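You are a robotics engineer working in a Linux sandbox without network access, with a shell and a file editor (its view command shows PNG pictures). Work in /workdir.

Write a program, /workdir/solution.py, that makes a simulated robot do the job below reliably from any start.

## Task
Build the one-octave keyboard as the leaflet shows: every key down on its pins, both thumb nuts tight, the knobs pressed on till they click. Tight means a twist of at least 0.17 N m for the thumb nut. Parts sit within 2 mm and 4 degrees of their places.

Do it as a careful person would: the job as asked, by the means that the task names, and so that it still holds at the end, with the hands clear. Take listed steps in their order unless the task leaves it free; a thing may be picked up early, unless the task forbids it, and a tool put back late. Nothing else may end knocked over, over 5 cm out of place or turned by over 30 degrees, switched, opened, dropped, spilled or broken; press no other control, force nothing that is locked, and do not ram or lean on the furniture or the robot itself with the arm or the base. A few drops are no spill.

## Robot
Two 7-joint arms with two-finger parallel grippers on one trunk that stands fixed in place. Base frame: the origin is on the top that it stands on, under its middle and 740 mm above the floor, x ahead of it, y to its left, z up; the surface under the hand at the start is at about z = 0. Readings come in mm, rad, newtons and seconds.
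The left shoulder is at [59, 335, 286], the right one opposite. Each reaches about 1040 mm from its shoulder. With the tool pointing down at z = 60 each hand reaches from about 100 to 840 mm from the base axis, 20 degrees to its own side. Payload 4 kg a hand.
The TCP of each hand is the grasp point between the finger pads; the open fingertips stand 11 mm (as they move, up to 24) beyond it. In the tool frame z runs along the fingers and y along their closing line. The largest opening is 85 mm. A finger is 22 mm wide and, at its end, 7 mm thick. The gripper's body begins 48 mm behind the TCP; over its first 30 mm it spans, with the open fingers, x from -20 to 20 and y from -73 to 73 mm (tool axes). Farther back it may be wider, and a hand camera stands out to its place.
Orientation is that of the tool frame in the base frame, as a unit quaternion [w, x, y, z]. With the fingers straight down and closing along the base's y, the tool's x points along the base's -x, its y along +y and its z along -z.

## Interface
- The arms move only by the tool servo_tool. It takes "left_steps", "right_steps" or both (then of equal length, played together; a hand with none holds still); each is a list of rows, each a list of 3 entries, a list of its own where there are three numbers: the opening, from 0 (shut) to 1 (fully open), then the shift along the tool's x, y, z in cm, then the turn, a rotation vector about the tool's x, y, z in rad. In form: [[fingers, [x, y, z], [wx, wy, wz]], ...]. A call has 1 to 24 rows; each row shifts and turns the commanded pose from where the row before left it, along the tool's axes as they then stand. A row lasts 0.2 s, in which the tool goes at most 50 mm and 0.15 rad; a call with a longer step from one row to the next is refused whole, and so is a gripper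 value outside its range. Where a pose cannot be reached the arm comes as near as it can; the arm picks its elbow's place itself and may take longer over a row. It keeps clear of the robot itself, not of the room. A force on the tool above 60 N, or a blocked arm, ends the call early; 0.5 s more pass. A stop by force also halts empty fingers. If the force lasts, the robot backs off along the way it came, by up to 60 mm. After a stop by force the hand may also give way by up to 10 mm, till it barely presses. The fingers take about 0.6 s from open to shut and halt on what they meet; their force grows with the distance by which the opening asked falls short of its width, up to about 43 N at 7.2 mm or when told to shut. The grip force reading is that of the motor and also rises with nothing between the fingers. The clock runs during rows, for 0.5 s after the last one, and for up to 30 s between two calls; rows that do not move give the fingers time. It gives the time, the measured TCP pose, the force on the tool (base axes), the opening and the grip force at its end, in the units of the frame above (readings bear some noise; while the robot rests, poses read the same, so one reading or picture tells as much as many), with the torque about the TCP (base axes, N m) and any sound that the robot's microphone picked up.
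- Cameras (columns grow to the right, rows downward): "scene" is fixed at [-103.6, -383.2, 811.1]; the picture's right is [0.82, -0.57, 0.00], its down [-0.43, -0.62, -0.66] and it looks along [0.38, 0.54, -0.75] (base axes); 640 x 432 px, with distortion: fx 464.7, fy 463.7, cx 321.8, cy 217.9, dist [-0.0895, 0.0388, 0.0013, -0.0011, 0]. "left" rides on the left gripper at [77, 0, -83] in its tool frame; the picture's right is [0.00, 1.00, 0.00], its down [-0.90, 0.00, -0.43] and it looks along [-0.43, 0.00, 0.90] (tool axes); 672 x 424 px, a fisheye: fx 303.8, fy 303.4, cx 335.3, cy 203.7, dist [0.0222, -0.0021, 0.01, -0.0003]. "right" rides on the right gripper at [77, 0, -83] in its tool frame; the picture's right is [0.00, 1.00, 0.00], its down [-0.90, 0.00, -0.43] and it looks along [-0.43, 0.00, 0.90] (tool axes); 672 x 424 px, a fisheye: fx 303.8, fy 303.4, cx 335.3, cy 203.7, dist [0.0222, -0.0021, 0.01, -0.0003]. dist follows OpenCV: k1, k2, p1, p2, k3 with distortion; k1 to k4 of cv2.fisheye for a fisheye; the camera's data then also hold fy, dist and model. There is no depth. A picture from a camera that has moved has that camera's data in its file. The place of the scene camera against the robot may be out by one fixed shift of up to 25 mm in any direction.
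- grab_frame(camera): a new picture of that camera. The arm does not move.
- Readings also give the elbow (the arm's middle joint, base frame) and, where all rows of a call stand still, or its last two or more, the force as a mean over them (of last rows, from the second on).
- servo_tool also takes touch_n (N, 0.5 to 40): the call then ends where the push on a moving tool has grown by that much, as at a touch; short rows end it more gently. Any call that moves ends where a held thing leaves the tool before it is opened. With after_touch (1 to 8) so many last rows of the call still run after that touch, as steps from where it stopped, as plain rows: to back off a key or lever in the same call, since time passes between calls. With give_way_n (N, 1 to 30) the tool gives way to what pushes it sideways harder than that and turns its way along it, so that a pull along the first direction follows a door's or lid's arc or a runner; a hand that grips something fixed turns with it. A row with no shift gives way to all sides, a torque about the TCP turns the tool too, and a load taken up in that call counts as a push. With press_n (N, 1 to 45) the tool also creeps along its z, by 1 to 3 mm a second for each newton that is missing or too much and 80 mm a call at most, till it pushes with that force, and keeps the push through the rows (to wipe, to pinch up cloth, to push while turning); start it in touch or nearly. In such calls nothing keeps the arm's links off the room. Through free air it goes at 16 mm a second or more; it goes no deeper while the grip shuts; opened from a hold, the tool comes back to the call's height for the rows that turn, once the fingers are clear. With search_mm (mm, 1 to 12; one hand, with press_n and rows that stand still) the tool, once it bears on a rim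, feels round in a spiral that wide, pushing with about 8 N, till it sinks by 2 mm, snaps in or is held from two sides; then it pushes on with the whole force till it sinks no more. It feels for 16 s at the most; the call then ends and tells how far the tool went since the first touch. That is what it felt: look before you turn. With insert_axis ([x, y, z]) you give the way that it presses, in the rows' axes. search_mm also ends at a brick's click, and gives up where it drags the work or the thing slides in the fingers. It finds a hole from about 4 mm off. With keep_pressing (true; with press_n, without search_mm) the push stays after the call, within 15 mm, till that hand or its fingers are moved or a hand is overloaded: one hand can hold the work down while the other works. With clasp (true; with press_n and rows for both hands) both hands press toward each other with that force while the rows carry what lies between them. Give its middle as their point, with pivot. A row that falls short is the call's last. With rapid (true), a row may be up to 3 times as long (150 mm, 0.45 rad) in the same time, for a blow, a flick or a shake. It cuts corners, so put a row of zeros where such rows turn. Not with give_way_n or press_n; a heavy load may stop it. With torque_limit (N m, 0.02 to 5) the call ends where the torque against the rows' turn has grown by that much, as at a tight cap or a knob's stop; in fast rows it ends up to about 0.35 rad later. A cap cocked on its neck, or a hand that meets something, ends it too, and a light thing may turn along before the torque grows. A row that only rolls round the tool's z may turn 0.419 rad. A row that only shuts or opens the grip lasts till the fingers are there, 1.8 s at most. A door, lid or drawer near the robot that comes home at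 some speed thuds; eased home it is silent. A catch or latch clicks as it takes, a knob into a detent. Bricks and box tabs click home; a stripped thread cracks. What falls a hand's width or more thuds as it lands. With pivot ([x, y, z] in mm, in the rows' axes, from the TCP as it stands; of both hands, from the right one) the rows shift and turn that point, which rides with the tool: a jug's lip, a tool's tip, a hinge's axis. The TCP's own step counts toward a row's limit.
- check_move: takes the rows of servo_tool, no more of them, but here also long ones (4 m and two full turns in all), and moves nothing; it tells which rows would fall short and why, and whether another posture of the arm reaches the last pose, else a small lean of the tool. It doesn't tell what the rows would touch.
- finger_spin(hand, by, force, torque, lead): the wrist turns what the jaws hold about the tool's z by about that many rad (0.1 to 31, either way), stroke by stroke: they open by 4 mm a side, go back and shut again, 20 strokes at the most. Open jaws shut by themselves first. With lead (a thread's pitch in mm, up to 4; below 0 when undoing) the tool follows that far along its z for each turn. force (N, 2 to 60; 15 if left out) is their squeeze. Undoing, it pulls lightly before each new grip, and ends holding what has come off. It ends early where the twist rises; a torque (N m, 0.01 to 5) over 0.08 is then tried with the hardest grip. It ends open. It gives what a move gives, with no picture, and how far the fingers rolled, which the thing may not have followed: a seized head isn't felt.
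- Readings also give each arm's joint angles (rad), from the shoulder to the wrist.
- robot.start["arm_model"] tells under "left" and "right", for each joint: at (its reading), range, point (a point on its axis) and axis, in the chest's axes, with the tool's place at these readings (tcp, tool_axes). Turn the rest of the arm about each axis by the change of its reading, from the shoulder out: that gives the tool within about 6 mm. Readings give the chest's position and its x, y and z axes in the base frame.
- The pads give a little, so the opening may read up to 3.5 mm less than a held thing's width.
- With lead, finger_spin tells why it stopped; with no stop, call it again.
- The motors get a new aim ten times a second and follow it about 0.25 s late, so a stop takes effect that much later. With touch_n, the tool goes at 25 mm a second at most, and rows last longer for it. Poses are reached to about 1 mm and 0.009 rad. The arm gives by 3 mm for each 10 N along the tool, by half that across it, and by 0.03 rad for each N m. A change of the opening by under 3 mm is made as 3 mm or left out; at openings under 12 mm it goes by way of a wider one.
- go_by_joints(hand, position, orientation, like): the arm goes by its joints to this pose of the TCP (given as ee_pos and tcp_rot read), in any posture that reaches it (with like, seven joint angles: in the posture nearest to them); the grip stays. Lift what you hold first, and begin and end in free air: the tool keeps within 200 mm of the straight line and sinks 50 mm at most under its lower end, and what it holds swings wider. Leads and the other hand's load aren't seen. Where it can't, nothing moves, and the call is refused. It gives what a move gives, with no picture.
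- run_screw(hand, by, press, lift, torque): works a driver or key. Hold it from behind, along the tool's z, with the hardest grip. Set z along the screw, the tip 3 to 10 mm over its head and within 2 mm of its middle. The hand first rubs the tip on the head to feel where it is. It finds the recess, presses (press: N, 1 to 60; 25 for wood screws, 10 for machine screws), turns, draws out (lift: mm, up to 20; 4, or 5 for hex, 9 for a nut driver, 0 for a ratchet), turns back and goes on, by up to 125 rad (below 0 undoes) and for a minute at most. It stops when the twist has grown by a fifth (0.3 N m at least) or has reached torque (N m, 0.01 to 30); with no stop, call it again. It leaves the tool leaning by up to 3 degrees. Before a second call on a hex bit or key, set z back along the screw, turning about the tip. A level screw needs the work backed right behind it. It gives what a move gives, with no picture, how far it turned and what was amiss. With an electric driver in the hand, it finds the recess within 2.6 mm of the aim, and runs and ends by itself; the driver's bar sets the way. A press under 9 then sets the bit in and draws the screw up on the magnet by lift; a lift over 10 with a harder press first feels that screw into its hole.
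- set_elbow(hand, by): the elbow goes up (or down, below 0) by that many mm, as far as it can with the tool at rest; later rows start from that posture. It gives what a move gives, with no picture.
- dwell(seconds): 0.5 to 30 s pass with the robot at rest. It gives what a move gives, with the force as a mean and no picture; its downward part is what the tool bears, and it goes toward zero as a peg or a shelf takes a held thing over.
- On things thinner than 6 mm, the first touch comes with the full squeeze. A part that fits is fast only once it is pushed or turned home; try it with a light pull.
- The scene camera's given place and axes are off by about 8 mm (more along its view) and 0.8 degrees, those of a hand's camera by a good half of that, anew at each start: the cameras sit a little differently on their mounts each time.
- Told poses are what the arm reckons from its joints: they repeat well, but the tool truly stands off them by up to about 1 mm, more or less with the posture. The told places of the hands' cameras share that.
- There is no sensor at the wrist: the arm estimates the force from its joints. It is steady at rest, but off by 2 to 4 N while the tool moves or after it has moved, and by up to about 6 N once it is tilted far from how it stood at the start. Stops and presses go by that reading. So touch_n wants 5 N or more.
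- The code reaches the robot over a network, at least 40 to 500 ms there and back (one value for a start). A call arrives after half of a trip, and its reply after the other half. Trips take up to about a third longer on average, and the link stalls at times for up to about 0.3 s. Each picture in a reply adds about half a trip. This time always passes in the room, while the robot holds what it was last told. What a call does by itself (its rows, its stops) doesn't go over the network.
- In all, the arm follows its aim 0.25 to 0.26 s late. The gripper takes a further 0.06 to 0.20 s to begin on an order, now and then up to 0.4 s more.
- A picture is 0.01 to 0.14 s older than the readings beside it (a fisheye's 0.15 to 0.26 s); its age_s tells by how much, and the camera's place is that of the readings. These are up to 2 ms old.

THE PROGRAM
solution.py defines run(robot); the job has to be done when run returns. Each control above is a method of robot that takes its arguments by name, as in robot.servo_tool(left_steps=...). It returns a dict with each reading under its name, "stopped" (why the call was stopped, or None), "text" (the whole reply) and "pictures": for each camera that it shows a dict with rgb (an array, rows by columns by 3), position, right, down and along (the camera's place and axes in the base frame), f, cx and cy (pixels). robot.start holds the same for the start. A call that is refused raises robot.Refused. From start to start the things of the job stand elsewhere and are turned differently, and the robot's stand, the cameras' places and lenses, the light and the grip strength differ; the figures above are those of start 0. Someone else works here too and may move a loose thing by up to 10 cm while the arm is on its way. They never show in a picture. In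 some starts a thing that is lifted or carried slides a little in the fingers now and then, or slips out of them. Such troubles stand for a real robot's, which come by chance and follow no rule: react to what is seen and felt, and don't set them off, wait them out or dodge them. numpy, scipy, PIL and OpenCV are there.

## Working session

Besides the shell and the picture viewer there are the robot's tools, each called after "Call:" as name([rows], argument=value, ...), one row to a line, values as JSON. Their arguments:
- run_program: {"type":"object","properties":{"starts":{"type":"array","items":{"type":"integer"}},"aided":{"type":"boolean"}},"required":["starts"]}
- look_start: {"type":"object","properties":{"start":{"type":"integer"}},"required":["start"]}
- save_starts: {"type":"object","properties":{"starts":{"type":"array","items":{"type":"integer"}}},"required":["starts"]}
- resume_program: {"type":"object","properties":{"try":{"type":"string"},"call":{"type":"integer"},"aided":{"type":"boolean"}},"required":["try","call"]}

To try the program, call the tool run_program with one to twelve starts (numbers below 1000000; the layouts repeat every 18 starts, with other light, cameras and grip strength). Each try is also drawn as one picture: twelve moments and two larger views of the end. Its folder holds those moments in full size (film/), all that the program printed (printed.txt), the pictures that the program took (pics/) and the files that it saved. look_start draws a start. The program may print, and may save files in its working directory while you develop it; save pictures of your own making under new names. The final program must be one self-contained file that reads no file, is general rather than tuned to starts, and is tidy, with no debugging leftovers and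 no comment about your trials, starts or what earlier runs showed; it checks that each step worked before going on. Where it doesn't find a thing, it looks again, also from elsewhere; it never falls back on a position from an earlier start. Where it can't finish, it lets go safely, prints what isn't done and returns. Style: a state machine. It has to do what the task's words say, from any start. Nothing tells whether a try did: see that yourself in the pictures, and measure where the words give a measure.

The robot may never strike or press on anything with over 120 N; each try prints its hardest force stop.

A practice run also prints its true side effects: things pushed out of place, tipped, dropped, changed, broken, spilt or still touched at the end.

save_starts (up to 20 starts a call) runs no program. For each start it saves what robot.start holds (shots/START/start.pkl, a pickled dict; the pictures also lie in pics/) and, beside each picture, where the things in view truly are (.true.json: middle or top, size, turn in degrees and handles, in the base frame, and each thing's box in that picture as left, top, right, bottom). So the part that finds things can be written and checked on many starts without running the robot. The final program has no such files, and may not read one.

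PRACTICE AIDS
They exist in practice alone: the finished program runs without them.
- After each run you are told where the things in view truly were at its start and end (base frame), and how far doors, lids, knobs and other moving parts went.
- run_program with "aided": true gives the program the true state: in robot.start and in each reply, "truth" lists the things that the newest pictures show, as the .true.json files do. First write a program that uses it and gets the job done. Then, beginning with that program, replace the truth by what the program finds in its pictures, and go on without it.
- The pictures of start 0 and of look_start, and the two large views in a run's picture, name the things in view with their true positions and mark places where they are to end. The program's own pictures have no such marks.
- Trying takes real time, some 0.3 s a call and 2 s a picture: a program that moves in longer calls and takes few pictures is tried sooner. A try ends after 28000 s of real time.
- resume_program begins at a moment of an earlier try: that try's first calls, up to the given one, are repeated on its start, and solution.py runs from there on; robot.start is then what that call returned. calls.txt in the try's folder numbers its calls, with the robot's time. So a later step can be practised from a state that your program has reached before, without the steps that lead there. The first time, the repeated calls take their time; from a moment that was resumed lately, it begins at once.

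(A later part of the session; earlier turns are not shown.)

```bash
cd /workdir && cat src/e_arm.py src/g_plan.py
```

```text
# ---------------------------------------------------------------- arms

FINGERS_DOWN = np.diag([-1.0, 1.0, -1.0])
FULL_OPENING = 85.0
UPPER_ARM, FOREARM, WRIST_LENGTH = 420.0, 314.0, 309.5
NEAREST, FARTHEST = 250.0, 725.0    # how near and far from its shoulder a wrist can be


def hand_pose(x, y, z, yaw=0.0, pitch=0.0):
    """Fingers down with the camera looking toward yaw; pitch swings the fingers that way."""
    return Pose((x, y, z), rot((0, 0, yaw)) @ rot((0, -pitch, 0)) @ FINGERS_DOWN)


def heading(tool):
    return math.atan2(-tool.R[0, 1], tool.R[1, 1])


def lean(tool):
    return rotvec(rot((0, 0, -heading(tool))) @ tool.R @ FINGERS_DOWN)


def efforts(path):
    """How many rows each step of a path needs."""
    steps = np.array([a.twist_to(b) for a, b in zip(path, path[1:])])
    return np.maximum(norm(steps[:, :3]) / 45, norm(steps[:, 3:]) / 0.138)


class Arm:
    """One arm with its gripper and camera. Every move is reckoned from the measured pose."""

    def __init__(self, robot, side):
        self.robot, self.side = robot, side
        self.sign = 1 if side == "left" else -1
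        self.shoulder = vec(60, 330 * self.sign, 286)
        self.mount, self.calibrated = CAMERA_MOUNT, False
        self.opening = FULL_OPENING
        self.sounds = ""
        self.read(robot.start)

    def read(self, reply):
        w, x, y, z = reply[self.side + "_tcp_rot"]
        self.tool = Pose(reply[self.side + "_ee_pos"], Rotation.from_quat((x, y, z, w)).as_matrix())
        self.gap = reply[self.side + "_finger_gap"]
        self.force = np.array(reply[self.side + "_contact_force"])
        self.joints, self.elbow = reply[self.side + "_joint angles"], vec(*reply[self.side + "_elbow"])
        self.sounds += " ".join(line for line in reply["text"].split("\n") if line.startswith("heard"))

    def polar(self, point):
        x, y = point[:2] - self.shoulder[:2]
        return math.hypot(x, y), math.atan2(y, x)

    def span(self, tool):
        return norm(tool((0, 0, -WRIST_LENGTH)) - self.shoulder)

    def bend(self, tool):
        """The angle from the forearm down to the fingers. The wrist flips over if it passes zero."""
        out, span = unit(np.r_[tool.p[:2] - self.shoulder[:2], 0]), self.span(tool)
        wrist = tool((0, 0, -WRIST_LENGTH)) - self.shoulder
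        fold = math.acos(np.clip((span ** 2 + FOREARM ** 2 - UPPER_ARM ** 2) / (2 * span * FOREARM), -1, 1))
        return math.atan2(wrist[2], wrist @ out) - fold - math.atan2(tool.R[2, 2], tool.R[:, 2] @ out)

    @property
    def flipped(self):
        return self.joints[5] < -0.1 or abs(self.joints[4]) > 1.6

    def swing(self, tool, near=2.9):
        """How far the wrist is wound from looking straight away from the shoulder; it can go about one turn."""
        return near + wrap(self.sign * (heading(tool) - self.polar(tool.p)[1]) - near)

    def winding(self):
        return self.swing(self.tool, math.pi - 0.15 - self.joints[6] - self.joints[4] * math.cos(self.joints[5]))

    def within_reach(self, tool, nearest=NEAREST + 6, farthest=FARTHEST - 6):
        """The pose, shifted away from the shoulder or toward it as far as the arm needs."""
        out = unit(np.r_[tool.p[:2] - self.shoulder[:2], 0])
        wrist = tool((0, 0, -WRIST_LENGTH)) - self.shoulder
        span = min(max(norm(wrist), nearest), farthest)
        along = wrist @ out
        if span == norm(wrist) or along ** 2 + span ** 2 < wrist @ wrist:
            return tool
        return tool.shifted(out * (math.sqrt(along ** 2 + span ** 2 - wrist @ wrist) - along))

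    def leg(self, start, goal, swing, goal_swing):
        """Poses a row apart along the straight way, bent where it would pass too near the shoulder."""
        (r0, a0), (r1, a1) = self.polar(start.p), self.polar(goal.p)
        leans, spans = (lean(start), lean(goal)), (self.span(start), self.span(goal))
        arc = max(min(abs(a1 - a0), 3.0), 1e-6)

        def at(t):
            inverse = (math.sin((1 - t) * arc) / r0 + math.sin(t * arc) / r1) / math.sin(arc)
            radius, azimuth = max(1 / inverse, min(r0, r1, 200) - 1), a0 + (a1 - a0) * t
            yaw = azimuth + self.sign * (swing + (goal_swing - swing) * t)
            place = self.shoulder[:2] + radius * vec(math.cos(azimuth), math.sin(azimuth))
            pose = Pose((*place, start.p[2] + (goal.p[2] - start.p[2]) * t),
                        rot((0, 0, yaw)) @ rot(leans[0] + (leans[1] - leans[0]) * t) @ FINGERS_DOWN)
            return self.within_reach(pose, min(NEAREST + 6, *spans) - 0.5, max(FARTHEST - 6, *spans) + 0.5)
        times = np.linspace(0, 1, 5 + int(norm(goal.p - start.p) / 15 + abs(goal_swing - swing) * 10))
        effort = np.r_[0, np.cumsum(efforts([at(t) for t in times]) + 1e-6)]
        marks = np.linspace(0, effort[-1], math.ceil(effort[-1]) + 1)[1:-1]
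        return [at(t) for t in np.interp(marks, effort, times)] + [goal]

    def path(self, stops, swing, goal_swing, turn_at):
        """Poses from stop to stop; the wrist winds to its new swing after the stop with that number."""
        swings = [self.swing(pose, swing if i <= turn_at else goal_swing) for i, pose in enumerate(stops)]
        return [pose for i in range(len(stops) - 1) if stops[i] is not stops[i + 1]
                for pose in self.leg(stops[i], stops[i + 1], swings[i], swings[i + 1])]

    def rows(self, path):
        steps = [a.twist_to(b) for a, b in zip([self.tool] + path, path)]
        return [[self.opening / FULL_OPENING, (step[:3] / 10).tolist(), step[3:].tolist()] for step in steps]

    def can_follow(self, path):
        """Asks the robot whether the whole path is in reach."""
        path = [self.tool] + path
        while len(path) > 25:
            bends = [norm(a.p + c.p - 2 * b.p) + norm(a.p - c.p) / 8 + 30 * norm(a.twist_to(c)[3:])
                     for a, b, c in zip(path, path[1:], path[2:])]
            del path[1 + int(np.argmin(bends))]
        try:
            return "short" not in self.robot.check_move(**{self.side + "_steps": self.rows(path[1:])})["text"]
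        except self.robot.Refused:
            return False

    def follow(self, path, rest=0, stride=49.5, **options):
        """True if the path was run to its end."""
        fine = []
        for start, goal in zip([self.tool] + path, path):
            step = start.twist_to(goal)
            count = math.ceil(max(norm(step[:3]) / stride, norm(step[3:]) / 0.149, 1e-9))
            fine += [start.nudged(step * k / count) for k in range(1, count + 1)]
        rows = self.rows(fine + fine[-1:] * rest)
        for first in range(0, len(rows), 24):
            reply = self.robot.servo_tool(**{self.side + "_steps": rows[first:first + 24]}, **options)
            self.read(reply)
            if reply["stopped"] or "out of reach" in reply["text"]:
                return False
        return True

    def move(self, goal, rest=1, **options):
        """A short, straight move."""
        return self.follow([goal], rest, **options)

    def settle(self, goal, **options):
        """The same, made good if the arm ends beside its aim."""
        for _ in range(3):
            if not self.move(goal, **options):
                return False
            miss = goal.twist_to(self.tool)
            if norm((self.tool.p - goal.p)[:2]) < 0.35 and abs(miss[2]) < 0.8 and norm(miss[3:]) < 0.005:
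                break
        return True

    def set_opening(self, opening):
        self.opening = min(max(float(opening), 0.0), FULL_OPENING)
        self.move(self.tool, rest=0)

    def feel_for_hole(self):
        """Lets what is held feel its way round on the rim that it stands on."""
        self.read(self.robot.servo_tool(**{self.side + "_steps": self.rows([self.tool] * 3)}, press_n=8, search_mm=3.5,
                                        insert_axis=(-self.tool.R[2]).tolist()))

    def spin(self, torque):
        """Screws on what is between the fingers. Tells how far they rolled, and why they stopped if they did."""
        reply = self.robot.finger_spin(hand=self.side, by=20, force=15, torque=torque, lead=THREAD_PITCH)
        self.read(reply)
        self.opening = self.gap
        told = dict(re.findall(r"^([a-z ]+): (.*)$", reply["text"], re.MULTILINE))
        return float(told.get("fingers rolled", 0)), told.get("stopped", "")

    def look(self):
        picture = self.robot.grab_frame(camera=self.side)["pictures"][self.side]
        return View(picture, self.tool, self.mount, self.gap)

    def straighten(self):
        """Brings the joints back to their usual posture; the hand ends where it was.

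        A flipped wrist is first stretched in line with the forearm, where it can roll back on the spot.
        """
        home, way = self.tool, []
        x, y, z, w = Rotation.from_matrix(home.R).as_quat()
        like = [-self.sign * self.polar(home.p)[1], 0.2, 0, 1.8, 0, 1.2, 2.9 - self.swing(home)]
        if self.flipped:
            wrist = Pose(home((0, 0, -WRIST_LENGTH)))
            forearm = unit(wrist.p - self.elbow)
            turn = unit(np.cross(home.R[:, 2], forearm)) * (math.acos(home.R[:, 2] @ forearm) - 0.2)
            way = [wrist @ Pose(R=rot(share * turn)) @ wrist.inv() @ home for share in np.linspace(0, 1, 14)]
            self.follow(way[1:])
        try:
            self.read(self.robot.go_by_joints(hand=self.side, position=home.p.tolist(), orientation=[w, x, y, z], like=like))
        except self.robot.Refused:
            if way:
                self.follow(way[-2::-1])

    def facing(self, radius, azimuth, z, swing, pitch=0.0):
        """A pose given from the shoulder; the azimuth counts toward the arm's own side."""
        x, y = self.shoulder[:2] + radius * vec(math.cos(azimuth), math.sin(self.sign * azimuth))
        return hand_pose(x, y, z, self.sign * (azimuth + swing), pitch)


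# ---------------------------------------------------------------- planning

PITCHES = (0, 0.25, -0.25, 0.5, -0.5, 0.75, -0.75)
ROLLS = (0.2, -0.2, 0.36, -0.36)
STEEPEST = 1.1
LOOK_HEIGHT, HOVER_HEIGHT = 55.0, 5.0
MIDDLE_OF_TABLE = vec(300, 0, 0)


# Boxes (tool frame) around the knuckles, the camera with its bracket, the box opposite to it and the wrist's housing.
HAND_FITTINGS = [((-12, -68, -78), (12, -55, -45)), ((-12, 55, -78), (12, 68, -45)), ((70, -18, -112), (101, 18, -79)),
                 ((40, -18, -125), (70, 18, -100)), ((-56, -18, -113), (-36, 18, -73)), ((40, -46, -167), (75, 46, -137))]


@lru_cache
def hand_points(gap):
    """Points (tool frame) that fill the gripper, its camera and the wrist."""
    spacings = (7, 9, 18, 24) * 2
    parts = [lattice(low + 1, high - 1, spacing) for (low, high), spacing in zip(hand_blocks(gap), spacings)]
    wrist = lattice((-45, -45, -WRIST_LENGTH), (45, 45, -130), 30)
    return np.vstack(parts + [lattice(low, high, 20) for low, high in HAND_FITTINGS] + [wrist[norm(wrist[:, :2]) < 50]])


def pinch(x, y, low, yaw, pitch, gap):
    """The tool pose that has the fingertips around this spot and no lower than low."""
    tool = hand_pose(0, 0, 0, yaw, pitch)
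    corner = tool((11 * np.sign(pitch), 0, tip_reach(gap)))
    spot = tool((8 * np.sign(pitch), 0, tip_reach(gap)))
    return tool.shifted((x - spot[0], y - spot[1], low - corner[2]))


class Room:
    """What stands on the table: a map of heights for unknown things, and the shapes of the known."""

    def __init__(self, heights=None):
        self.heights = height_map([]) if heights is None else heights
        self.widened = cv2.dilate(self.heights, disc(24))

    def adding(self, shape, pose):
        """The same with something unknown of this shape."""
        return Room(np.maximum(self.heights, height_map([(shape, pose)])))

    def crowding(self, points, known):
        """Grows with every point that lies in something, and a little with every one that comes near."""
        cost = sum(weight * (ramp(heights - points[:, 2], -2, 15) * (heights > 0)).sum()
                   for heights, weight in ((on_map(self.heights, points), 0.15), (on_map(self.widened, points), 0.03)))
        for shape, pose in known:
            half = np.ptp(shape.blocks, axis=(0, 1)) / 2
            middle = pose(shape.blocks.min(axis=(0, 1)) + half)
            near = (abs(points - middle) < abs(pose.R) @ half + 5).all(1)
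            if near.any():
                depth = depth_in(shape, pose, points[near])
                cost += 0.5 * (depth > 0).sum() + 0.05 * ramp(depth, -4, 0).sum()
        return cost

    def free_spots(self, known, near, count=8):
        """Places on the table with much room around them, toward the middle between the arms."""
        room = CELL * cv2.distanceTransform((self.heights + height_map(known) == 0).astype(np.uint8), cv2.DIST_L2, 5)
        worth = np.minimum(room, 110) - 0.05 * norm(GROUND - near) - 0.15 * norm(GROUND - MIDDLE_OF_TABLE)
        spots = []
        for _ in range(count):
            spots.append(GROUND.reshape(-1, 3)[worth.argmax()])
            worth[norm(GROUND - spots[-1]) < 80] = -math.inf
        return spots


def plan_route(arm, room, known, goal, goal_swing, body, height):
    """The least crowded way up, across and down for a body of points in the tool's frame."""
    start, swings = arm.tool, (arm.winding(), goal_swing)

    def attempt(level, leave, arrive):
        lifted = [arm.within_reach(pose.raised(level - pose.p[2])) if pose.p[2] < level - 3 else pose
                  for pose in (start, goal)]
        aside = [pose if shift is None else arm.within_reach(pose.shifted(shift))
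                 for pose, shift in zip(lifted, (leave, arrive))]
        across = arm.path([lifted[0], *aside, lifted[1]], *swings, 1)
        crowding = room.crowding(np.vstack([pose(body) for pose in across]) - (0, 0, 12), known)
        path = (arm.path([start, lifted[0]], swings[0], swings[0], 0) + across
                + arm.path([lifted[1], goal], swings[1], swings[1], 0))
        return crowding + 0.03 * len(path) + 0.004 * (level - height), crowding, (level, leave, arrive), path
    shifts = [reach * vec(math.cos(a), math.sin(a), 0) for reach in (70, 150) for a in (2.2, math.pi, -2.2)]
    best = attempt(height, None, None)
    for which, choices in ((0, height + vec(20, 40, 70, 110)), (1, shifts), (2, shifts), (0, height + vec(0, 20, 40, 70))):
        if best[1] > 0.05:
            tries = [attempt(*best[2][:which], choice, *best[2][which + 1:]) for choice in choices]
            best = min([best] + tries, key=lambda option: option[0])
    return best[3]


def strain(arm, tool):
    """How near a pose comes to the arm's limits; infinite beyond them."""
    span, swing = arm.span(tool), arm.swing(tool)
    to_other = norm((tool.backed(WRIST_LENGTH).p - arm.shoulder * (1, -1, 1))[:2])
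    if not (NEAREST < span < FARTHEST and -0.05 < swing < 5.85) or arm.polar(tool.p)[0] < 115 or to_other < 155:
        return math.inf
    return (ramp(span, NEAREST + 25, NEAREST) + ramp(span, FARTHEST - 30, FARTHEST) + 3 * ramp(to_other, 200, 155)
            + 1.5 * ramp(abs(swing - 2.9), 2.5, 2.95) + 5 * ramp(arm.bend(tool), 0.2, -0.1))


def pointing_down(tool, gap):
    """Whether the hand is not too far tilted, and clear of the table."""
    return (tool.R[2, 2] < -math.cos(STEEPEST) and abs(tool.R[2, 1]) < 0.5
            and tool(hand_points(gap))[:, 2].min() > 1.2)


@dataclass(eq=False)
class Grasp:
    """One way to take a thing to its seat, or to another place on the table."""
    arm: Arm
    thing: Thing
    grip: Pose          # the tool in the thing's frame while it is held
    take: Pose          # the same before the fingers have closed and set the thing straight
    lying: Pose         # how the thing can be set down from this grip
    width: float
    opening: float
    cost: float
    seat: Pose = None       # in the case's frame
    release: float = 0.0    # how high over the seat the fingers have to let go
    rest: Pose = None       # on the table


def grips_from_above(kind):
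    """Grips of an upright part, each with its width, its cost and the way that it sets the part down."""
    yaws = np.arange(12) * math.pi / 6 if kind.round else vec(0, math.pi) + (1 - kind.across) * math.pi / 2
    for (rank, (x, y, low, width)), yaw, pitch in product(enumerate(kind.holds), yaws, PITCHES):
        cost = 0.3 * rank + (30 if kind is PANEL_KIND else 4) * abs(pitch)
        yield pinch(x, y, low, yaw, pitch, width), width, cost, Pose()


def grips_to_turn(thing):
    """The same for a part that lies wrong. The fingers go as deep as the table lets them before and after the turn."""
    kind, up = thing.kind, thing.pose.R[2]
    spins = math.atan2(up[1], up[0]) + np.arange(12) * math.pi / 6 if kind.round else (0,)
    rests = [(rest, turns) for rest, turns in zip(RESTS, kind.turns) if turns < thing.turns or rest is thing.rest]
    for (rank, (axis, spot, width)), (rest, turns), spin in product(enumerate(kind.pinches), rests, spins):
        frame = rot((0, 0, spin))
        rest = rest @ frame.T
        if abs(frame[:, axis] @ rest[2]) > 0.1 or abs(frame[:, axis] @ up) > (0.25 if kind.round else 0.5):
            continue
        lying = Pose(Z * kind.drop(rest @ frame) - rest @ kind.middle * (1, 1, 0), rest)
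        for way, pitch in product((-1, 1), np.arange(-8, 9) * math.pi / 24):
            closing = way * frame[:, axis]
            along = -rot(pitch * closing) @ rest[2]
            side, tip = np.cross(closing, along), spot + 7 * along
            for pose in (thing.pose, lying):
                upward = unit(pose.R[2] - closing * (closing @ pose.R[2]))
                tip = tip + upward * max(0, 2.2 + 11 * abs(side @ upward) + (width / 2 + 8) * abs(closing @ pose.R[2])
                                         - pose(tip)[2])
            grip = Pose(tip - tip_reach(width) * along, np.c_[side, closing, along])
            depth, slant = (tip - spot) @ along, 1 + max(along @ up, along @ rest[2])
            if depth > -4 and depth_in(kind.shape, Pose(), grip(hand_points(width + 1))).max() < 0:
                yield grip, width, 0.05 * rank + 0.02 * width + 0.2 * (7 - depth) + 3 * slant + 4 * turns, lying


def grasps(arm, thing, room, known):
    """The ways in which the arm can take the thing. Beside something tall, the hand leans away from it."""
    kind, upright = thing.kind, thing.turns == 0
    known = known if upright else known + [(kind.shape, thing.pose)]

    def grasp(grip, width, cost, lying, roll):
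        if upright:
            grip = grip.raised(np.clip(1.5 - (thing.pose @ grip)(hand_points(width))[:, 2].min(), 0, 3))
        tip = Pose(grip((0, 0, tip_reach(width) - 3)))
        take = tip @ Pose(R=rot(roll * unit(np.cross(Z, grip.R[:, 1])))) @ tip.inv() @ grip
        tool = thing.pose @ take
        cost += 5 * abs(roll) + strain(arm, tool)
        cost += 8 * sum(norm(take.twist_to(other) * (1, 1, 1, 40, 40, 40)) < 6 for other in thing.shunned)
        if cost < math.inf and pointing_down(tool, width):
            gaps = [(min(width + spare + round(10 * abs(roll)), FULL_OPENING), toll) for spare, toll in ((14, 0), (8, 0.4))]
            crowding, opening = min((room.crowding(tool(hand_points(gap)), known) + toll, gap) for gap, toll in gaps)
            return Grasp(arm, thing, grip, take, lying, width, opening, cost + crowding * (1 + len(thing.shunned)))
    grips = list(grips_from_above(kind) if upright else grips_to_turn(thing))
    ways = [way for grip in grips if (way := grasp(*grip, 0))]
    if upright and kind.across == 0 and min((way.cost for way in ways), default=9) > 1.5:
        ways += [way for grip in grips for roll in ROLLS if (way := grasp(*grip, roll))]
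    return ways


def seatings(grasp, seat, built, case, room, known):
    """The grasp with each way to set its thing on the seat (case frame)."""
    arm, kind = grasp.arm, grasp.thing.kind
    if grasp.thing.turns or (kind is NUT_KIND and norm(lean(grasp.grip)) > 0.01):
        return
    for turn in np.arange(8) * math.pi / 4 if kind.round else (0,):
        turned = seat @ Pose.flat(0, 0, 0, turn)
        tool = case @ turned @ grasp.grip
        cost = strain(arm, tool)
        if cost < math.inf:
            points = tool(hand_points(grasp.width + 4))
            low = points[points[:, 2] < 75]
            clear = [lift for lift in np.arange(0, kind.caught - 1, 1.0)
                     if max(depth_in(shape, case, low + (0, 0, lift)).max() for shape in (built, PINS)) < 0.3]
            if clear:
                cost += 0.05 * clear[0] + room.crowding(points + (0, 0, clear[0]), known)
                yield replace(grasp, seat=turned, release=clear[0], cost=grasp.cost + cost)


def stagings(grasp, spots, outlook, room, known):
    """The grasp with each way to set its thing down on a free spot; outlook tells what going on from there costs."""
    arm, thing = grasp.arm, grasp.thing
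    body = cargo_points(thing.kind, grasp.grip.inv(), grasp.opening)
    if pointing_down(grasp.lying @ grasp.grip, grasp.width):
        for spot, yaw in product(spots, np.arange(8) * math.pi / 4):
            goal = Pose.flat(*spot, yaw) @ grasp.lying
            tool = goal @ grasp.grip
            cost = strain(arm, tool) + 0.002 * norm(goal.p - thing.pose.p)
            if cost < math.inf and (cost := cost + outlook(grasp.lying, goal)) < math.inf:
                yield replace(grasp, rest=goal, cost=grasp.cost + cost + room.crowding(tool(body), known))


def least_cost(ways, pose, room, known):
    """What the cheapest of these grasps costs on a thing that lies so."""
    least = math.inf
    for way in ways:
        tool = pose @ way.grip
        if way.cost < least and (cost := way.cost + strain(way.arm, tool)) < least:
            least = min(least, cost + room.crowding(tool(hand_points(way.opening)), known))
    return least


def by_cost(ways):
    return sorted(ways, key=lambda way: way.cost)


def awkwardness(arms, case, steps):
    """How hard it is for the arms to reach these seats of a case that stands so."""
    def toil(step):
        least = 100
        for grip, _, cost, _ in sorted(grips_from_above(step.kind), key=lambda grip: grip[2]):
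            if cost < least and (cost == 0 or step.kind is not NUT_KIND):
                least = min(least, *(cost + strain(arm, case @ step.seat @ grip) for arm in arms))
        return least
    return sum(map(toil, steps))


def better_place(arms, case, steps, room, known):
    """Where the case had best be slid to, over free table and no farther than these steps need."""
    body = lattice((-117, -92, 3), (117, 92, 23), 10)

    def cost(goal):
        way, far = case.twist_to(goal), norm(goal.p - case.p)
        swept = np.vstack([case.nudged(way * share)(body) for share in np.linspace(1, 0, 1 + int(far / 50), False)])
        return awkwardness(arms, goal, steps) + 3 * room.crowding(swept, known) + 0.03 * far + 5 * abs(way[5])
    moves = product((25, 45, 80, 115, 150), np.arange(12) * math.pi / 6, (0, 0.2, -0.2))
    return min((case @ Pose.flat(far * math.cos(angle), far * math.sin(angle), 0, turn) for far, angle, turn in moves), key=cost)


def cargo_points(kind, held, gap):
    """The hand with what it holds."""
    return np.vstack([hand_points(gap)] + [held(lattice(low, high, 12)) for low, high in kind.shape.blocks])
```

```bash
cd /workdir && sed -n 60,204p src/c_models.py; grep -n "^def \|^class \|^    def " src/b_vision.py src/f_find.py src/a_geom.py
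```

```text
    shape = Shape(2.0)
    body, ridge, end, front, rear, low, top = 5.3, 4.85, 40.4, -35.2, 17.7, 16, 28
    slope = unit(vec(0, low - top, front + end))
    for way in (-1, 1):
        x, r, flank = way * body, way * ridge, unit(vec(way * (top - low), 0, body - ridge))
        shape.line((x, -end, 1), (x, end, 1), way * X, -Z)
        shape.line((x, rear, low), (x, end, low), way * X, Z)
        shape.line((r, front, top), (r, rear, top), flank, Z)
        shape.line((x, -end, 0), (x, -end, low), way * X, -Y)
        shape.line((x, end, 0), (x, end, low), way * X, Y)
        shape.line((x, -end, low), (r, front, top), flank, slope)
        shape.line((x, rear, low), (r, rear, top), flank, Y)
        shape.line((x, -end, low), (x, rear, low), way * X, flank, crease=False)
        shape.line((-body, way * end, 1), (body, way * end, 1), way * Y, -Z)
    shape.line((-body, end, low), (body, end, low), Y, Z)
    shape.line((-body, -end, low), (body, -end, low), -Y, slope)
    shape.line((-ridge, front, top), (ridge, front, top), slope, Z)
    shape.line((-ridge, rear, top), (ridge, rear, top), Y, Z)
    shape.block((-body, -end, 0), (body, end, low))
    shape.block((-ridge, front, 0), (ridge, rear, top))
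    shape.ring(0, BLACK_HOLE, low, 1.8, hole=True, count=12)
    return shape


def panel_shape():
    shape = Shape(3.0)
    shape.box((-111, -29, 0), (111, 29, PANEL_THICKNESS))
    for places, radius in ((STUD_PLACES, 3.3), (SHAFT_PLACES, 3.1)):
        for x in places:
            shape.ring(x, PANEL_HOLES, PANEL_THICKNESS, radius, hole=True, count=16)
    return shape


def round_shape(radius, bottom, rim, mark_radius, mark_height):
    """An upright cylinder with a round mark on its top."""
    shape = Shape(2.0)
    shape.ring(0, 0, rim, radius)
    shape.ring(0, 0, bottom, radius, up=-1)
    shape.rod(0, 0, radius, bottom + 0.5, rim - 0.5)
    shape.ring(0, 0, mark_height, mark_radius, hole=True, count=round(4 * mark_radius))
    shape.block((-0.7 * radius, -0.7 * radius, bottom), (0.7 * radius, 0.7 * radius, rim))
    return shape


def pads_shape():
    """The open finger pads, in the tool's frame."""
    shape = Shape(1.5, of_hand=True)
    for way in (-1, 1):
        shape.box((-10.9, way * 42.8, -26.55), (10.9, way * 49.55, 10.9), crease=False)
    return shape


CASE, PANEL, BLACK, PADS = case_shape(), panel_shape(), black_shape(), pads_shape()
NUT, KNOB = round_shape(11.8, 6, NUT_HEIGHT, 2.9, NUT_HEIGHT), round_shape(9.95, 1, 16.4, 7.3, KNOB_HEIGHT)


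# The ways a part can lie: with its +x, -x, +y, -y, +z or -z upward.
RESTS = [rot(axis * quarters * math.pi / 2) for axis, quarters in ((Y, -1), (Y, 1), (X, 1), (X, -1), (X, 0), (Y, 2))]
NEVER = 9


@dataclass(eq=False)
class Kind:
    """A sort of part and how it is handled."""
    name: str
    shape: Shape
    colour: str
    size: tuple
    holds: list             # where it is gripped from above, best first: x, y, height of the fingertips, width
    across: int             # the axis that the fingers then close along
    top: tuple = ()         # where it is pressed down
    entry: float = 0.0      # how high over its seat it meets its pins or posts
    caught: float = 0.0     # how high over its seat they all guide it
    pinches: tuple = ()     # where it is gripped to turn it over: axis, spot, width
    turns: tuple = (NEVER,) * 4 + (0, NEVER)    # how far each of the rests is from upright
    round: bool = False

    @property
    def middle(self):
        return vec(0, 0, self.size[2] / 2)

    def drop(self, turn):
        """How far the part reaches below its origin when it is so turned."""
        up = turn[..., 2, :]
        return abs(up) @ self.size / 2 - up @ self.middle


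def white_kind(left_notch, right_notch):
    x, width = 2.8 * (left_notch - right_notch), 22.4 - 5.6 * (left_notch + right_notch)
    holds = [(x, 15, 9, width), (x, -3, 9, width), (0, -38, 9, 22.4), (x, 30, 9, width)]
    pinches = [(axis, (x, y, 8), 16 if axis else width) for axis in (0, 2) for y in (5, 30, 50)]
    return Kind("white key", white_shape(left_notch, right_notch), "white", (22.5, 128, 16), holds, 0, (x, 8, 16), 22, 10,
                pinches + [(0, (0, -40, 8), 22.4), (2, (0, -40, 8), 16)], (2, 2, 1, 1.5, 0, 2))


def round_kind(name, shape, colour, width, height, entry, caught, waist):
    return Kind(name, shape, colour, (width, width, height), [(0, 0, 4, width)], 0, (0, 0, height), entry, caught,
                [(0, (0, 0, waist), width)], (1, 1, 1, 1, 0, 2), round=True)


WHITE_KINDS = C_KEY, D_KEY, E_KEY, TOP_KEY = [white_kind(*notches) for notches in ((0, 1), (1, 1), (1, 0), (0, 0))]
BLACK_KIND = Kind("black key", BLACK, "black", (10.6, 80.8, 28), [(0, y, 20, 10.5) for y in (-6, -20, 6)], 0, (0, 0, 28),
                  22, 10, [(1, (0, 0, 8), 80.5), (2, (0, -8, 14), 28), (0, (0, -22, 14), 10.5), (0, (0, 8, 14), 10.5)],
                  (1, 1, 2, 2, 0, 2))
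PANEL_KIND = Kind("panel", PANEL, "green", (222, 58, PANEL_THICKNESS), [(x, 0, 1, 58) for x in (-23.5, 0, 23.5)], 1,
                  (-23, 6, PANEL_THICKNESS), 20, 15)
NUT_KIND = round_kind("thumb nut", NUT, "yellow", 23.6, NUT_HEIGHT, 14, 9, 9.5)
KNOB_KIND = round_kind("knob", KNOB, "orange", 19.8, KNOB_HEIGHT, 13, 6, 8.5)
CASE_KIND = Kind("case", CASE, "red", (222, 172, BLOCK_TOP),
                 [(x, 66.2, low, 34.7) for low in (29, 34.5) for x in (-23, 23, -71, 71)], 1)
KEY_KINDS = WHITE_KINDS + [BLACK_KIND]


@dataclass(eq=False)
class Step:
    """A part of the leaflet and its seat in the case."""
    name: str
    kind: Kind
    seat: Pose


STEPS = ([Step("white key " + note, kind, Pose((x, REAR_PIN_ROW - WHITE_HOLE, FELT_TOP)))
          for note, kind, x in zip("C D E F G A B C'".split(), (C_KEY, D_KEY, E_KEY, C_KEY, D_KEY, D_KEY, E_KEY, TOP_KEY),
                                   WHITE_PLACES)]
         + [Step(f"black key {note}#", BLACK_KIND, Pose((x, REAR_PIN_ROW - BLACK_HOLE, FELT_TOP)))
            for note, x in zip("CDFGA", BLACK_PLACES)]
         + [Step("panel", PANEL_KIND, Pose((0, POST_ROW - PANEL_HOLES, 41.0)))]
         + [Step(side + " thumb nut", NUT_KIND, Pose((x, POST_ROW, 47.0)))
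            for side, x in zip(("left", "right"), STUD_PLACES)]
         + [Step(label + " knob", KNOB_KIND, Pose((x, POST_ROW, 48.0)))
            for label, x in zip(("pitch", "tone", "level"), SHAFT_PLACES)])


def solid(*boxes):
    shape = Shape()
    for low, high in boxes:
        shape.block(low, high)
    return shape


PINS = solid(*[((-86, row - 4, 0), (86, row + 4, top))
               for row, top in ((WHITE_PIN_ROW, 29), (BLACK_PIN_ROW, 29), (REAR_PIN_ROW, 39))],
             *[((x - 4, POST_ROW - 4, 0), (x + 4, POST_ROW + 4, POST_TOP)) for x in STUD_PLACES + SHAFT_PLACES])
TRUNK = solid(((-70, -70, 0), (58, 70, 15)), ((-70, -45, 0), (45, 45, 800)),
              ((15, 285, 0), (105, 375, 340)), ((15, -375, 0), (105, -285, 340)))
src/b_vision.py:9:def tip_reach(gap):
src/b_vision.py:14:def hand_blocks(gap):
src/b_vision.py:24:def blocked(points, eye, blocks, inset=0.0):
src/b_vision.py:36:class View:
src/b_vision.py:39:    def __init__(self, picture, tool, mount, gap):
src/b_vision.py:48:    def tones(self):
src/b_vision.py:57:    def bend(self, angle):
src/b_vision.py:61:    def project(self, points):
src/b_vision.py:67:    def rays(self, pixels):
src/b_vision.py:76:    def at_height(self, pixels, z):
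src/b_vision.py:80:    def inside(self, pixels, margin=4):
src/b_vision.py:85:    def behind_hand(self, points):
src/b_vision.py:89:    def sample(self, pixels, image=None):
src/b_vision.py:99:class Shape:
src/b_vision.py:102:    def __init__(self, spacing=2.5, of_hand=False):
src/b_vision.py:107:    def add(self, points, along, face_a, face_b, radius=0.0, crease=True, colour=PLAIN, side=0):
src/b_vision.py:113:    def line(self, a, b, face_a, face_b, margin=1.0, **style):
src/b_vision.py:121:    def block(self, low, high):
src/b_vision.py:124:    def prism(self, outline, start, end, axis=2, **style):
src/b_vision.py:137:    def box(self, low, high, radius=0.0, **style):
src/b_vision.py:143:    def rod(self, x, y, radius, z0, z1, **style):
src/b_vision.py:147:    def ring(self, x, y, z, radius, up=1, hole=False, count=32, **style):
src/b_vision.py:152:    def joined(self, other, shift):
src/b_vision.py:158:    def outline(self, eye):
src/b_vision.py:175:def find_edges(view, pixels, normals, colours, reach):
src/b_vision.py:195:class Edges:
src/b_vision.py:204:    def misses(self, pose):
src/b_vision.py:208:def match_edges(view, shape, pose, reach, others=()):
src/b_vision.py:228:class Fit:
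src/b_vision.py:234:def adjust(terms, sigma, reaches, start=None):
src/b_vision.py:260:def fit_shape(views, shape, guess, sigma, reaches=(8, 5, 3, 2), others=(), start=None):
src/b_vision.py:267:def scan_shape(views, shape, guess, sigma, others=(), tries=800):
src/b_vision.py:281:def agreement(views, shape, pose, others=()):
src/b_vision.py:289:def merit(views, shape, pose, others=()):
src/f_find.py:10:def on_map(cells, points):
src/f_find.py:16:def height_map(known):
src/f_find.py:26:def ramp(value, start, end):
src/f_find.py:30:def disc(width):
src/f_find.py:35:def rectangle(x0, y0, x1, y1):
src/f_find.py:39:def circle(radius):
src/f_find.py:55:def even_patches(tones, usable, width):
src/f_find.py:62:def touching(patches, spots):
src/f_find.py:66:def spread(tones, where):
src/f_find.py:74:class TopView:
src/f_find.py:77:    def __init__(self, views):
src/f_find.py:85:    def fused(self, z):
src/f_find.py:96:    def colour(self, name, z):
src/f_find.py:100:    def search(self, pattern, turns, least):
src/f_find.py:125:    def clutter(self, known):
src/f_find.py:150:class Thing:
src/f_find.py:157:    def resembles(self, other):
src/f_find.py:162:    def rest(self):
src/f_find.py:166:    def turns(self):
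src/f_find.py:171:    def level(self):
src/f_find.py:177:    def propped(self):
src/f_find.py:182:    def turned(self, turn):
src/f_find.py:198:def case_pattern(placed):
src/f_find.py:213:def best_views(views, point, count=5):
src/f_find.py:218:def covers(shape, pose, points, margin=0.0):
src/f_find.py:224:def lattice(low, high, spacing):
src/f_find.py:229:def depth_in(shape, pose, points):
src/f_find.py:235:def identify(views, kinds, guess, others):
src/f_find.py:237:    def fitted(kind, start):
src/f_find.py:248:def refit(views, thing, others, free=False):
src/f_find.py:257:def right_side_up(views, thing):
src/f_find.py:259:    def hole_shows(z, outward):
src/f_find.py:272:def on_seat(views, kind, seat, others):
src/f_find.py:280:def find_things(top, wanted, fixed):
src/f_find.py:299:class Clues:
src/f_find.py:302:    def __init__(self, view, colour, table, known):
src/f_find.py:320:    def widen(self, by):
src/f_find.py:324:    def at(self, points):
src/f_find.py:330:    def coloured(self, points):
src/f_find.py:334:    def outlined(self, rows, places, turns):
src/f_find.py:346:def find_fallen(top, kind, near, radius, known):
src/f_find.py:354:    def share(parts, doubt):
src/f_find.py:358:    def colour(points):
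src/f_find.py:362:    def remoteness(places):
src/f_find.py:365:    def score(some, places, turns):
src/f_find.py:369:    def jolts(count, size):
src/f_find.py:393:    def fitted(thing):
src/f_find.py:409:def fit_held(view, kind, gripped, lead):
src/f_find.py:413:    def fitted(start, slide, turn, reaches):
src/a_geom.py:14:def vec(*values):
src/a_geom.py:18:def rot(vector):
src/a_geom.py:22:def rotvec(matrix):
src/a_geom.py:26:def wrap(angle):
src/a_geom.py:30:def norm(v):
src/a_geom.py:34:def unit(v):
src/a_geom.py:38:class Pose:
src/a_geom.py:41:    def __init__(self, p=(0, 0, 0), R=None):
src/a_geom.py:46:    def flat(x, y, z=0.0, yaw=0.0):
src/a_geom.py:49:    def __matmul__(self, other):
src/a_geom.py:52:    def __call__(self, points):
src/a_geom.py:55:    def inv(self):
src/a_geom.py:58:    def nudged(self, twist):
src/a_geom.py:62:    def twist_to(self, other):
src/a_geom.py:66:    def shifted(self, by):
src/a_geom.py:69:    def raised(self, by):
src/a_geom.py:72:    def backed(self, by):
src/a_geom.py:77:    def yaw(self):
src/a_geom.py:81:    def tilt(self):
```

```bash
cd /workdir && sed -n '/^class Thing/,$p' src/f_find.py
```

```text
class Thing:
    """A loose part and where it lies."""
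    kind: Kind
    pose: Pose
    merit: float = 1.0
    shunned: list = field(default_factory=list)     # grips that met something

    def resembles(self, other):
        change = self.pose.twist_to(other.pose)
        return self.kind is other.kind and norm(change[:3]) < 5 and norm(change[3:]) < 0.15

    @property
    def rest(self):
        return max(RESTS, key=lambda rest: rest[2] @ self.pose.R[2])

    @property
    def turns(self):
        """How far it is from upright."""
        return next(turns for rest, turns in zip(RESTS, self.kind.turns) if rest is self.rest)

    @property
    def level(self):
        """Which of its directions is upward when it rests on a flat."""
        up = self.pose.R[2]
        return unit(up * (1, 1, 0)) if self.kind.round and abs(up[2]) < 0.7 else self.rest[2]

    @property
    def propped(self):
        """Whether it leans or lies on something else."""
        height = self.pose.p[2] - self.kind.drop(self.pose.R) - STAND_HEIGHT * (self.kind is PANEL_KIND)
        return self.level @ self.pose.R[2] < math.cos(0.1) or height > 6

    def turned(self, turn):
        """The same, turned about its middle."""
        return replace(self, pose=self.pose @ Pose(self.kind.middle, turn) @ Pose(-self.kind.middle))


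HALF_TURN = Pose.flat(0, 0, 0, math.pi)
LEAST_MERIT = 0.25
STAND_HEIGHT = 17.0
# the kinds that one pattern finds, the pattern, its least score and the height that they lie at
FAMILIES = [([PANEL_KIND], [("green", 23, [rectangle(-111, -29, 111, 29)], 12)], 0.5, STAND_HEIGHT),
            (WHITE_KINDS, [("white", 16, [rectangle(-8, -64, 8, 64)], 10)], 0.35, 0),
            ([NUT_KIND], [("yellow", 16, [circle(11.8)], 8)], 0.45, 0),
            ([KNOB_KIND], [("white", 16, [circle(6.5)], 6), ("orange", 16, [circle(11)], 8)], 0.22, 0),
            ([BLACK_KIND], [("black", 23, [rectangle(-7, -39, 7, 39)], 16)], 0.25, 0)]


def case_pattern(placed):
    """The case from above, with the steps that are done."""
    keys = [step.seat.p[0] for step in placed if step.kind in WHITE_KINDS]
    bare = max(keys) + PITCH / 2 if keys else -94
    covered = any(step.kind is PANEL_KIND for step in placed)
    pattern = [("green", 47, [rectangle(-111, 26, 111, 84)], 12) if covered else
               ("black", 40, [rectangle(-94, 49, 94, 83)], 12)]
    if keys:
        pattern.append(("white", 33, [rectangle(-94, -82, bare, -37)], 12))
    if bare < 60:
        for colour, stripes in (("red", ((-70, -50), (-30, -14), (26, 46))), ("green", ((-83, -70), (-50, -30), (-14, 26)))):
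            pattern.append((colour, 16, [rectangle(bare, front, 94, rear) for front, rear in stripes], 12))
    return pattern


def best_views(views, point, count=5):
    seeing = [view for view in views if view.inside(view.project(point), 20) and not view.behind_hand(point[None])[0]]
    return sorted(seeing, key=lambda view: norm(view.camera.p - point))[:count]


def covers(shape, pose, points, margin=0.0):
    """Which points lie over the shape or within a margin of it."""
    local = pose.inv()(points)[..., None, :2]
    return ((local > shape.blocks[:, 0, :2] - margin) & (local < shape.blocks[:, 1, :2] + margin)).all(-1).any(-1)


def lattice(low, high, spacing):
    axes = [np.linspace(a, b, 1 + math.ceil((b - a) / spacing)) for a, b in zip(low, high)]
    return np.stack(np.meshgrid(*axes), -1).reshape(-1, 3)


def depth_in(shape, pose, points):
    """How deep each point lies in the shape; negative outside."""
    local = pose.inv()(points)[:, None]
    return np.minimum(local - shape.blocks[:, 0], shape.blocks[:, 1] - local).min(2).max(1)


def identify(views, kinds, guess, others):
    """Each of the kinds, each way round, fitted upright near the guess; best first."""
    def fitted(kind, start):
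        pose = fit_shape(views, kind.shape, start, (2, 2, 0.7, 0.002, 0.002, 0.04), (4, 3, 2), others).pose
        return Thing(kind, pose, merit(views, kind.shape, pose, others))
    doubt = vec(4, 4, 0, 0, 0, 0 if kinds[0].round else 10 / max(kinds[0].size))
    options = [fitted(kind, scan_shape(views, kind.shape, start, doubt, others, 800 // len(kinds)))
               for kind in kinds for start in ((guess,) if kind.round else (guess, guess @ HALF_TURN))]
    leader = max(options, key=lambda thing: thing.merit)
    options += [fitted(kind, start) for kind in kinds for start in (guess, leader.pose)]
    return sorted(options, key=lambda thing: -thing.merit)


def refit(views, thing, others, free=False):
    """The thing as the pictures show it, if it has not moved far. Unless it is free to tilt, it stays on its flat."""
    shape, up = thing.kind.shape, abs(thing.level)
    doubt = vec(1.5, 1.5, 1.5, 0.03, 0.03, 0.03) if free or thing.propped else np.r_[2 - 1.3 * up, 0.003 + 0.03 * up]
    start = scan_shape(views, shape, thing.pose, doubt * (1, 1, 1, 0.4, 0.4, 0.4), others, 200)
    pose = fit_shape(views, shape, start, doubt, (4, 3, 2), others).pose
    return replace(thing, pose=pose, merit=merit(views, shape, pose, others))


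def right_side_up(views, thing):
    """A white key turned over looks like its mirror image, but for the hole under its head."""
    def hole_shows(z, outward):
        spot, contrasts = vec(0, HEAD_HOLE, z), []
        for view in best_views(views, thing.pose(spot)):
            if outward * unit(thing.pose.inv()(view.camera.p) - spot)[2] > 0.3:
                inner, outer = (view.sample(view.project(thing.pose(spot + np.c_[ring, np.zeros(len(ring))])), view.tones)
                                for ring in (np.vstack([circle(0.7), circle(2)]), circle(6)))
                contrasts.append(outer[:, 2].min() - inner[:, 2].min() - 0.25)
        return max(contrasts, default=0)
    if thing.kind in WHITE_KINDS and hole_shows(thing.kind.size[2], 1) > hole_shows(0, -1):
        return replace(thing.turned(RESTS[5]), kind={C_KEY: E_KEY, E_KEY: C_KEY}.get(thing.kind, thing.kind))
    return thing


def on_seat(views, kind, seat, others):
    """Whether the pictures show the part there."""
    tilt = 0.001 if kind.round else 0.008
    pose = fit_shape(views, kind.shape, seat, (0.6, 0.6, 1, tilt, tilt, 0.005), (3, 2, 2), others).pose
    note("checked", seat.twist_to(pose), merit(views, kind.shape, pose, others))
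    return merit(views, kind.shape, pose, others) > 0.8 * LEAST_MERIT


def find_things(top, wanted, fixed):
    """The loose parts of the wanted kinds; fixed lists the shapes and poses of what else is known."""
    things = []
    for kinds, pattern, least, z in FAMILIES:
        count = sum(kind in kinds for kind in wanted)
        known, found = fixed + [(thing.kind.shape, thing.pose) for thing in things], []
        hits = top.search(pattern, 1 if kinds[0].round else 90, least) if count else []
        hits = [hit.raised(z) for hit in hits if not any(covers(shape, pose, hit.p, 5) for shape, pose in known)]
        for guess in hits[:2 * count + 8]:
            views = best_views(top.views, guess.p)
            if len(views) > 1 and sum(thing.merit > 0.45 for thing in found) < count:
                found.append(right_side_up(views, identify(views, kinds, guess, known)[0]))
                found.sort(key=lambda thing: -thing.merit)
                found = [thing for i, thing in enumerate(found) if thing.merit > LEAST_MERIT
                         and not any(covers(other.kind.shape, other.pose, thing.pose.p, 5) for other in found[:i])]
        things += found[:count]
    return things


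class Clues:
    """Where a picture shows a colour, and edges of each direction that the known shapes do not explain."""

    def __init__(self, view, colour, table, known):
        self.view = view
        tones, self.clear = view.tones[..., :3], view.tones[..., 3]
        self.colour = cv2.GaussianBlur(COLOURS[colour](*cv2.split(tones - table)).astype(np.float32), (0, 0), 1.5)
        smooth = cv2.GaussianBlur(np.sqrt(view.image + 8), (0, 0), 0.8)
        across, down = (cv2.Sobel(smooth, -1, *order) / 8 for order in ((1, 0), (0, 1)))
        self.edges = np.zeros((8, *self.clear.shape), np.uint8)
        for k, angle in enumerate(np.arange(8) * math.pi / 8):
            c, s = math.cos(angle), math.sin(angle)
            step = norm(c * down - s * across) - 1.5 * norm(c * across + s * down)
            self.edges[k] = 255 * ramp(step, 0.1, 0.5) * self.clear
        for shape, pose in known:
            match = match_edges(view, shape, pose, 2, [other for other in known if other[1] is not pose])
            for (x, y), normal in zip(match.found.round().astype(int), match.normals):
                for k in round(math.atan2(-normal[0], normal[1]) * 8 / math.pi) + np.arange(-1, 2):
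                    cv2.circle(self.edges[k % 8], (int(x), int(y)), 3, 0, -1)
        self.reach = self.edges

    def widen(self, by):
        ring = cv2.getStructuringElement(cv2.MORPH_ELLIPSE, (2 * by + 1,) * 2)
        self.reach = np.array([cv2.GaussianBlur(cv2.dilate(layer, ring), (0, 0), 0.7 * by) for layer in self.edges])

    def at(self, points):
        height, width = self.clear.shape
        pixels = self.view.project(points)
        column, row = np.moveaxis(np.clip(pixels + 0.5, 0, (width - 1, height - 1)).astype(int), -1, 0)
        return pixels, (row, column)

    def coloured(self, points):
        spots = self.at(points)[1]
        return self.colour[spots] * self.clear[spots], self.clear[spots]

    def outlined(self, rows, places, turns):
        """For many poses at once, how many of the edge points lie on edges and how many are in view."""
        sight = unit(np.einsum("nij,ni->nj", turns, self.view.camera.p - places))
        facing_a, facing_b = sight @ rows[:, 6:9].T, sight @ rows[:, 9:12].T
        shows = (facing_a * facing_b < 0) + 0.5 * (rows[:, 13] > 0) * (facing_a > 0.12) * (facing_b > 0.12)
        pixels, spots = self.at(rows[:, 0:3] @ turns.transpose(0, 2, 1) + places[:, None])
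        way = self.at((rows[:, 0:3] + rows[:, 3:6]) @ turns.transpose(0, 2, 1) + places[:, None])[0] - pixels
        direction = np.round(np.arctan2(way[..., 1], way[..., 0]) * 8 / math.pi).astype(int) % 8
        weight = shows * self.clear[spots]
        return (weight * self.reach[(direction, *spots)]).sum(1) / 255, weight.sum(1)


def find_fallen(top, kind, near, radius, known):
    """A part that may lie any way up and on top of others: many random poses, of which the best breed on."""
    random, views = np.random.default_rng(0), top.views
    clues = [Clues(view, kind.colour, on_map(top.table, near.p), known) for view in views]
    taken = cv2.erode(height_map(known), disc(4))
    rows = kind.shape.edges[kind.shape.edges[:, 15] == 0] - np.r_[kind.middle, np.zeros(13)]
    core = np.linspace(-0.42, 0.42, 9)[:, None] * np.diag(kind.size)[np.argmax(kind.size)]

    def share(parts, doubt):
        shown, count = sum(map(np.array, parts))
        return shown / (count + doubt)

    def colour(points):
        free = ramp(points[..., 2] - on_map(taken, points), -4, 0)
        return share((clue.coloured(points + 0.3 * min(kind.size) * Z) for clue in clues), 0.5) * free - 0.5 * (1 - free)

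    def remoteness(places):
        return (norm((places - near.p)[..., :2]) / radius) ** 2

    def score(some, places, turns):
        return (0.7 * np.minimum(colour(core @ turns.transpose(0, 2, 1) + places[:, None]), 0.6).mean(1)
                + share((clue.outlined(some, places, turns) for clue in clues), 20) - 0.08 * remoteness(places))

    def jolts(count, size):
        return Rotation.from_rotvec(random.normal(size=(count, 3)) * size).as_matrix()
    spots = random.uniform((-radius, -radius, 3), (radius, radius, 70), (120000, 3)) + near.p * (1, 1, 0)
    weight = np.maximum(colour(spots), 0) ** 3 * np.exp(-1.5 * remoteness(spots)) + 1e-9
    count, odds = 16000, vec(10, 10, 1, 1, 18, 10) * (vec(*kind.turns) < NEVER)
    places = spots[random.choice(len(spots), count, p=weight / weight.sum())]
    turns = (jolts(count, random.choice((0.02, 0.2), (count, 1))) @ jolts(count, (0, 0, 9))
             @ np.array(RESTS)[random.choice(6, count, p=odds / odds.sum())])
    places[:500], turns[:500] = near(kind.middle) + random.normal(size=(500, 3)) * 4, jolts(500, 0.05) @ near.R
    for widening, shift in ((4, 6), (4, 5), (3, 4), (3, 4), (2, 3), (2, 2), (2, 2), (1, 1.5), (1, 1), (1, 0)):
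        for clue in clues:
            clue.widen(widening)
        places[:, 2] = np.maximum(places[:, 2], kind.drop(turns) + turns[:, 2] @ kind.middle - 3 * kind.round)
        some = rows[random.permutation(len(rows))[:90]]
        order = np.argsort(-np.concatenate([score(some, places[i:i + 1000], turns[i:i + 1000])
                                            for i in range(0, len(places), 1000)]))
        ways = np.c_[places[order, :2] // 16, turns[order, 2] // 1.01, turns[order, 0, 1] > 0]
        best = np.union1d(*(order[np.sort(np.unique(groups.astype(int), axis=0, return_index=True)[1])[:most]]
                            for groups, most in ((ways, 90 if shift else 5), (places[order, :2] // 60, 12 if shift else 4))))
        parents = np.repeat(best, 25 if shift else 1)
        size = shift * random.uniform(size=(len(parents), 1)) * (np.arange(len(parents))[:, None] % 25 > 0)
        places = places[parents] + random.normal(size=(len(parents), 3)) * size
        turns = turns[parents] @ jolts(len(parents), size / np.maximum(max(kind.size) / 2 - vec(*kind.size) / 2, 15))

    def fitted(thing):
        thing = refit(views, refit(views, thing, known, True), known, True)
        if not thing.propped:
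            thing = refit(views, thing.turned(rot(np.cross(thing.level, thing.pose.R[2]))), known)
        body = thing.pose(np.vstack([lattice(low, high, 4) for low, high in kind.shape.blocks]))
        overlap = np.mean(np.max([depth_in(shape, pose, body) for shape, pose in known], axis=0) > 1)
        thing.merit *= (ramp(colour(thing.pose(core + kind.middle)).mean(), -0.1, 0.2) * ramp(overlap, 0.2, 0.05)
                        * (thing.turns < NEVER))
        return thing
    found = [fitted(Thing(kind, Pose(place - turn @ kind.middle, turn))) for place, turn in zip(places, turns)]
    leader = max(found, key=lambda thing: thing.merit - 0.1 * remoteness(thing.pose.p))
    found += [fitted(leader.turned(rest @ flip.R)) for rest, flip in product(RESTS, (Pose(), HALF_TURN))
              if kind.round or abs(rest[1, 1]) > 0.9]
    return right_side_up(views, max(found, key=lambda thing: thing.merit - 0.1 * remoteness(thing.pose.p)))


def fit_held(view, kind, gripped, lead):
    """Where a part is in the fingers: as it was gripped, unless a pose that it may have slid to leads by so much."""
    closing, pads = abs(gripped.R.T @ view.tool.R[:, 1]), view.tool.backed(-20)

    def fitted(start, slide, turn, reaches):
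        doubt = np.r_[0.3 + slide * (1 - closing) * (1, 1, 0.6), 0.003 + turn * closing]
        fit = fit_shape([view], kind.shape, start, doubt, reaches)
        return agreement([view], kind.shape, fit.pose), fit
    score, fit = fitted(gripped, 0.8, 0.002 if kind.round else 0.012, (5, 3, 2, 2))
    slid = []
    for along, down, turn in product((-4, 0, 4), (1, 4, 7), np.arange(-3, 4) * 0.04):
        other = fitted(pads @ Pose((along, 0, down), rot(turn * Y)) @ pads.inv() @ gripped, 1.2, 0.02, (4, 2))
        slid.append((other[0] - 0.01 * math.hypot(along, down) - 0.3 * abs(turn), *other))
    _, other_score, other_fit = max(slid, key=lambda option: option[0])
    return other_fit if other_score > score + lead else fit
```

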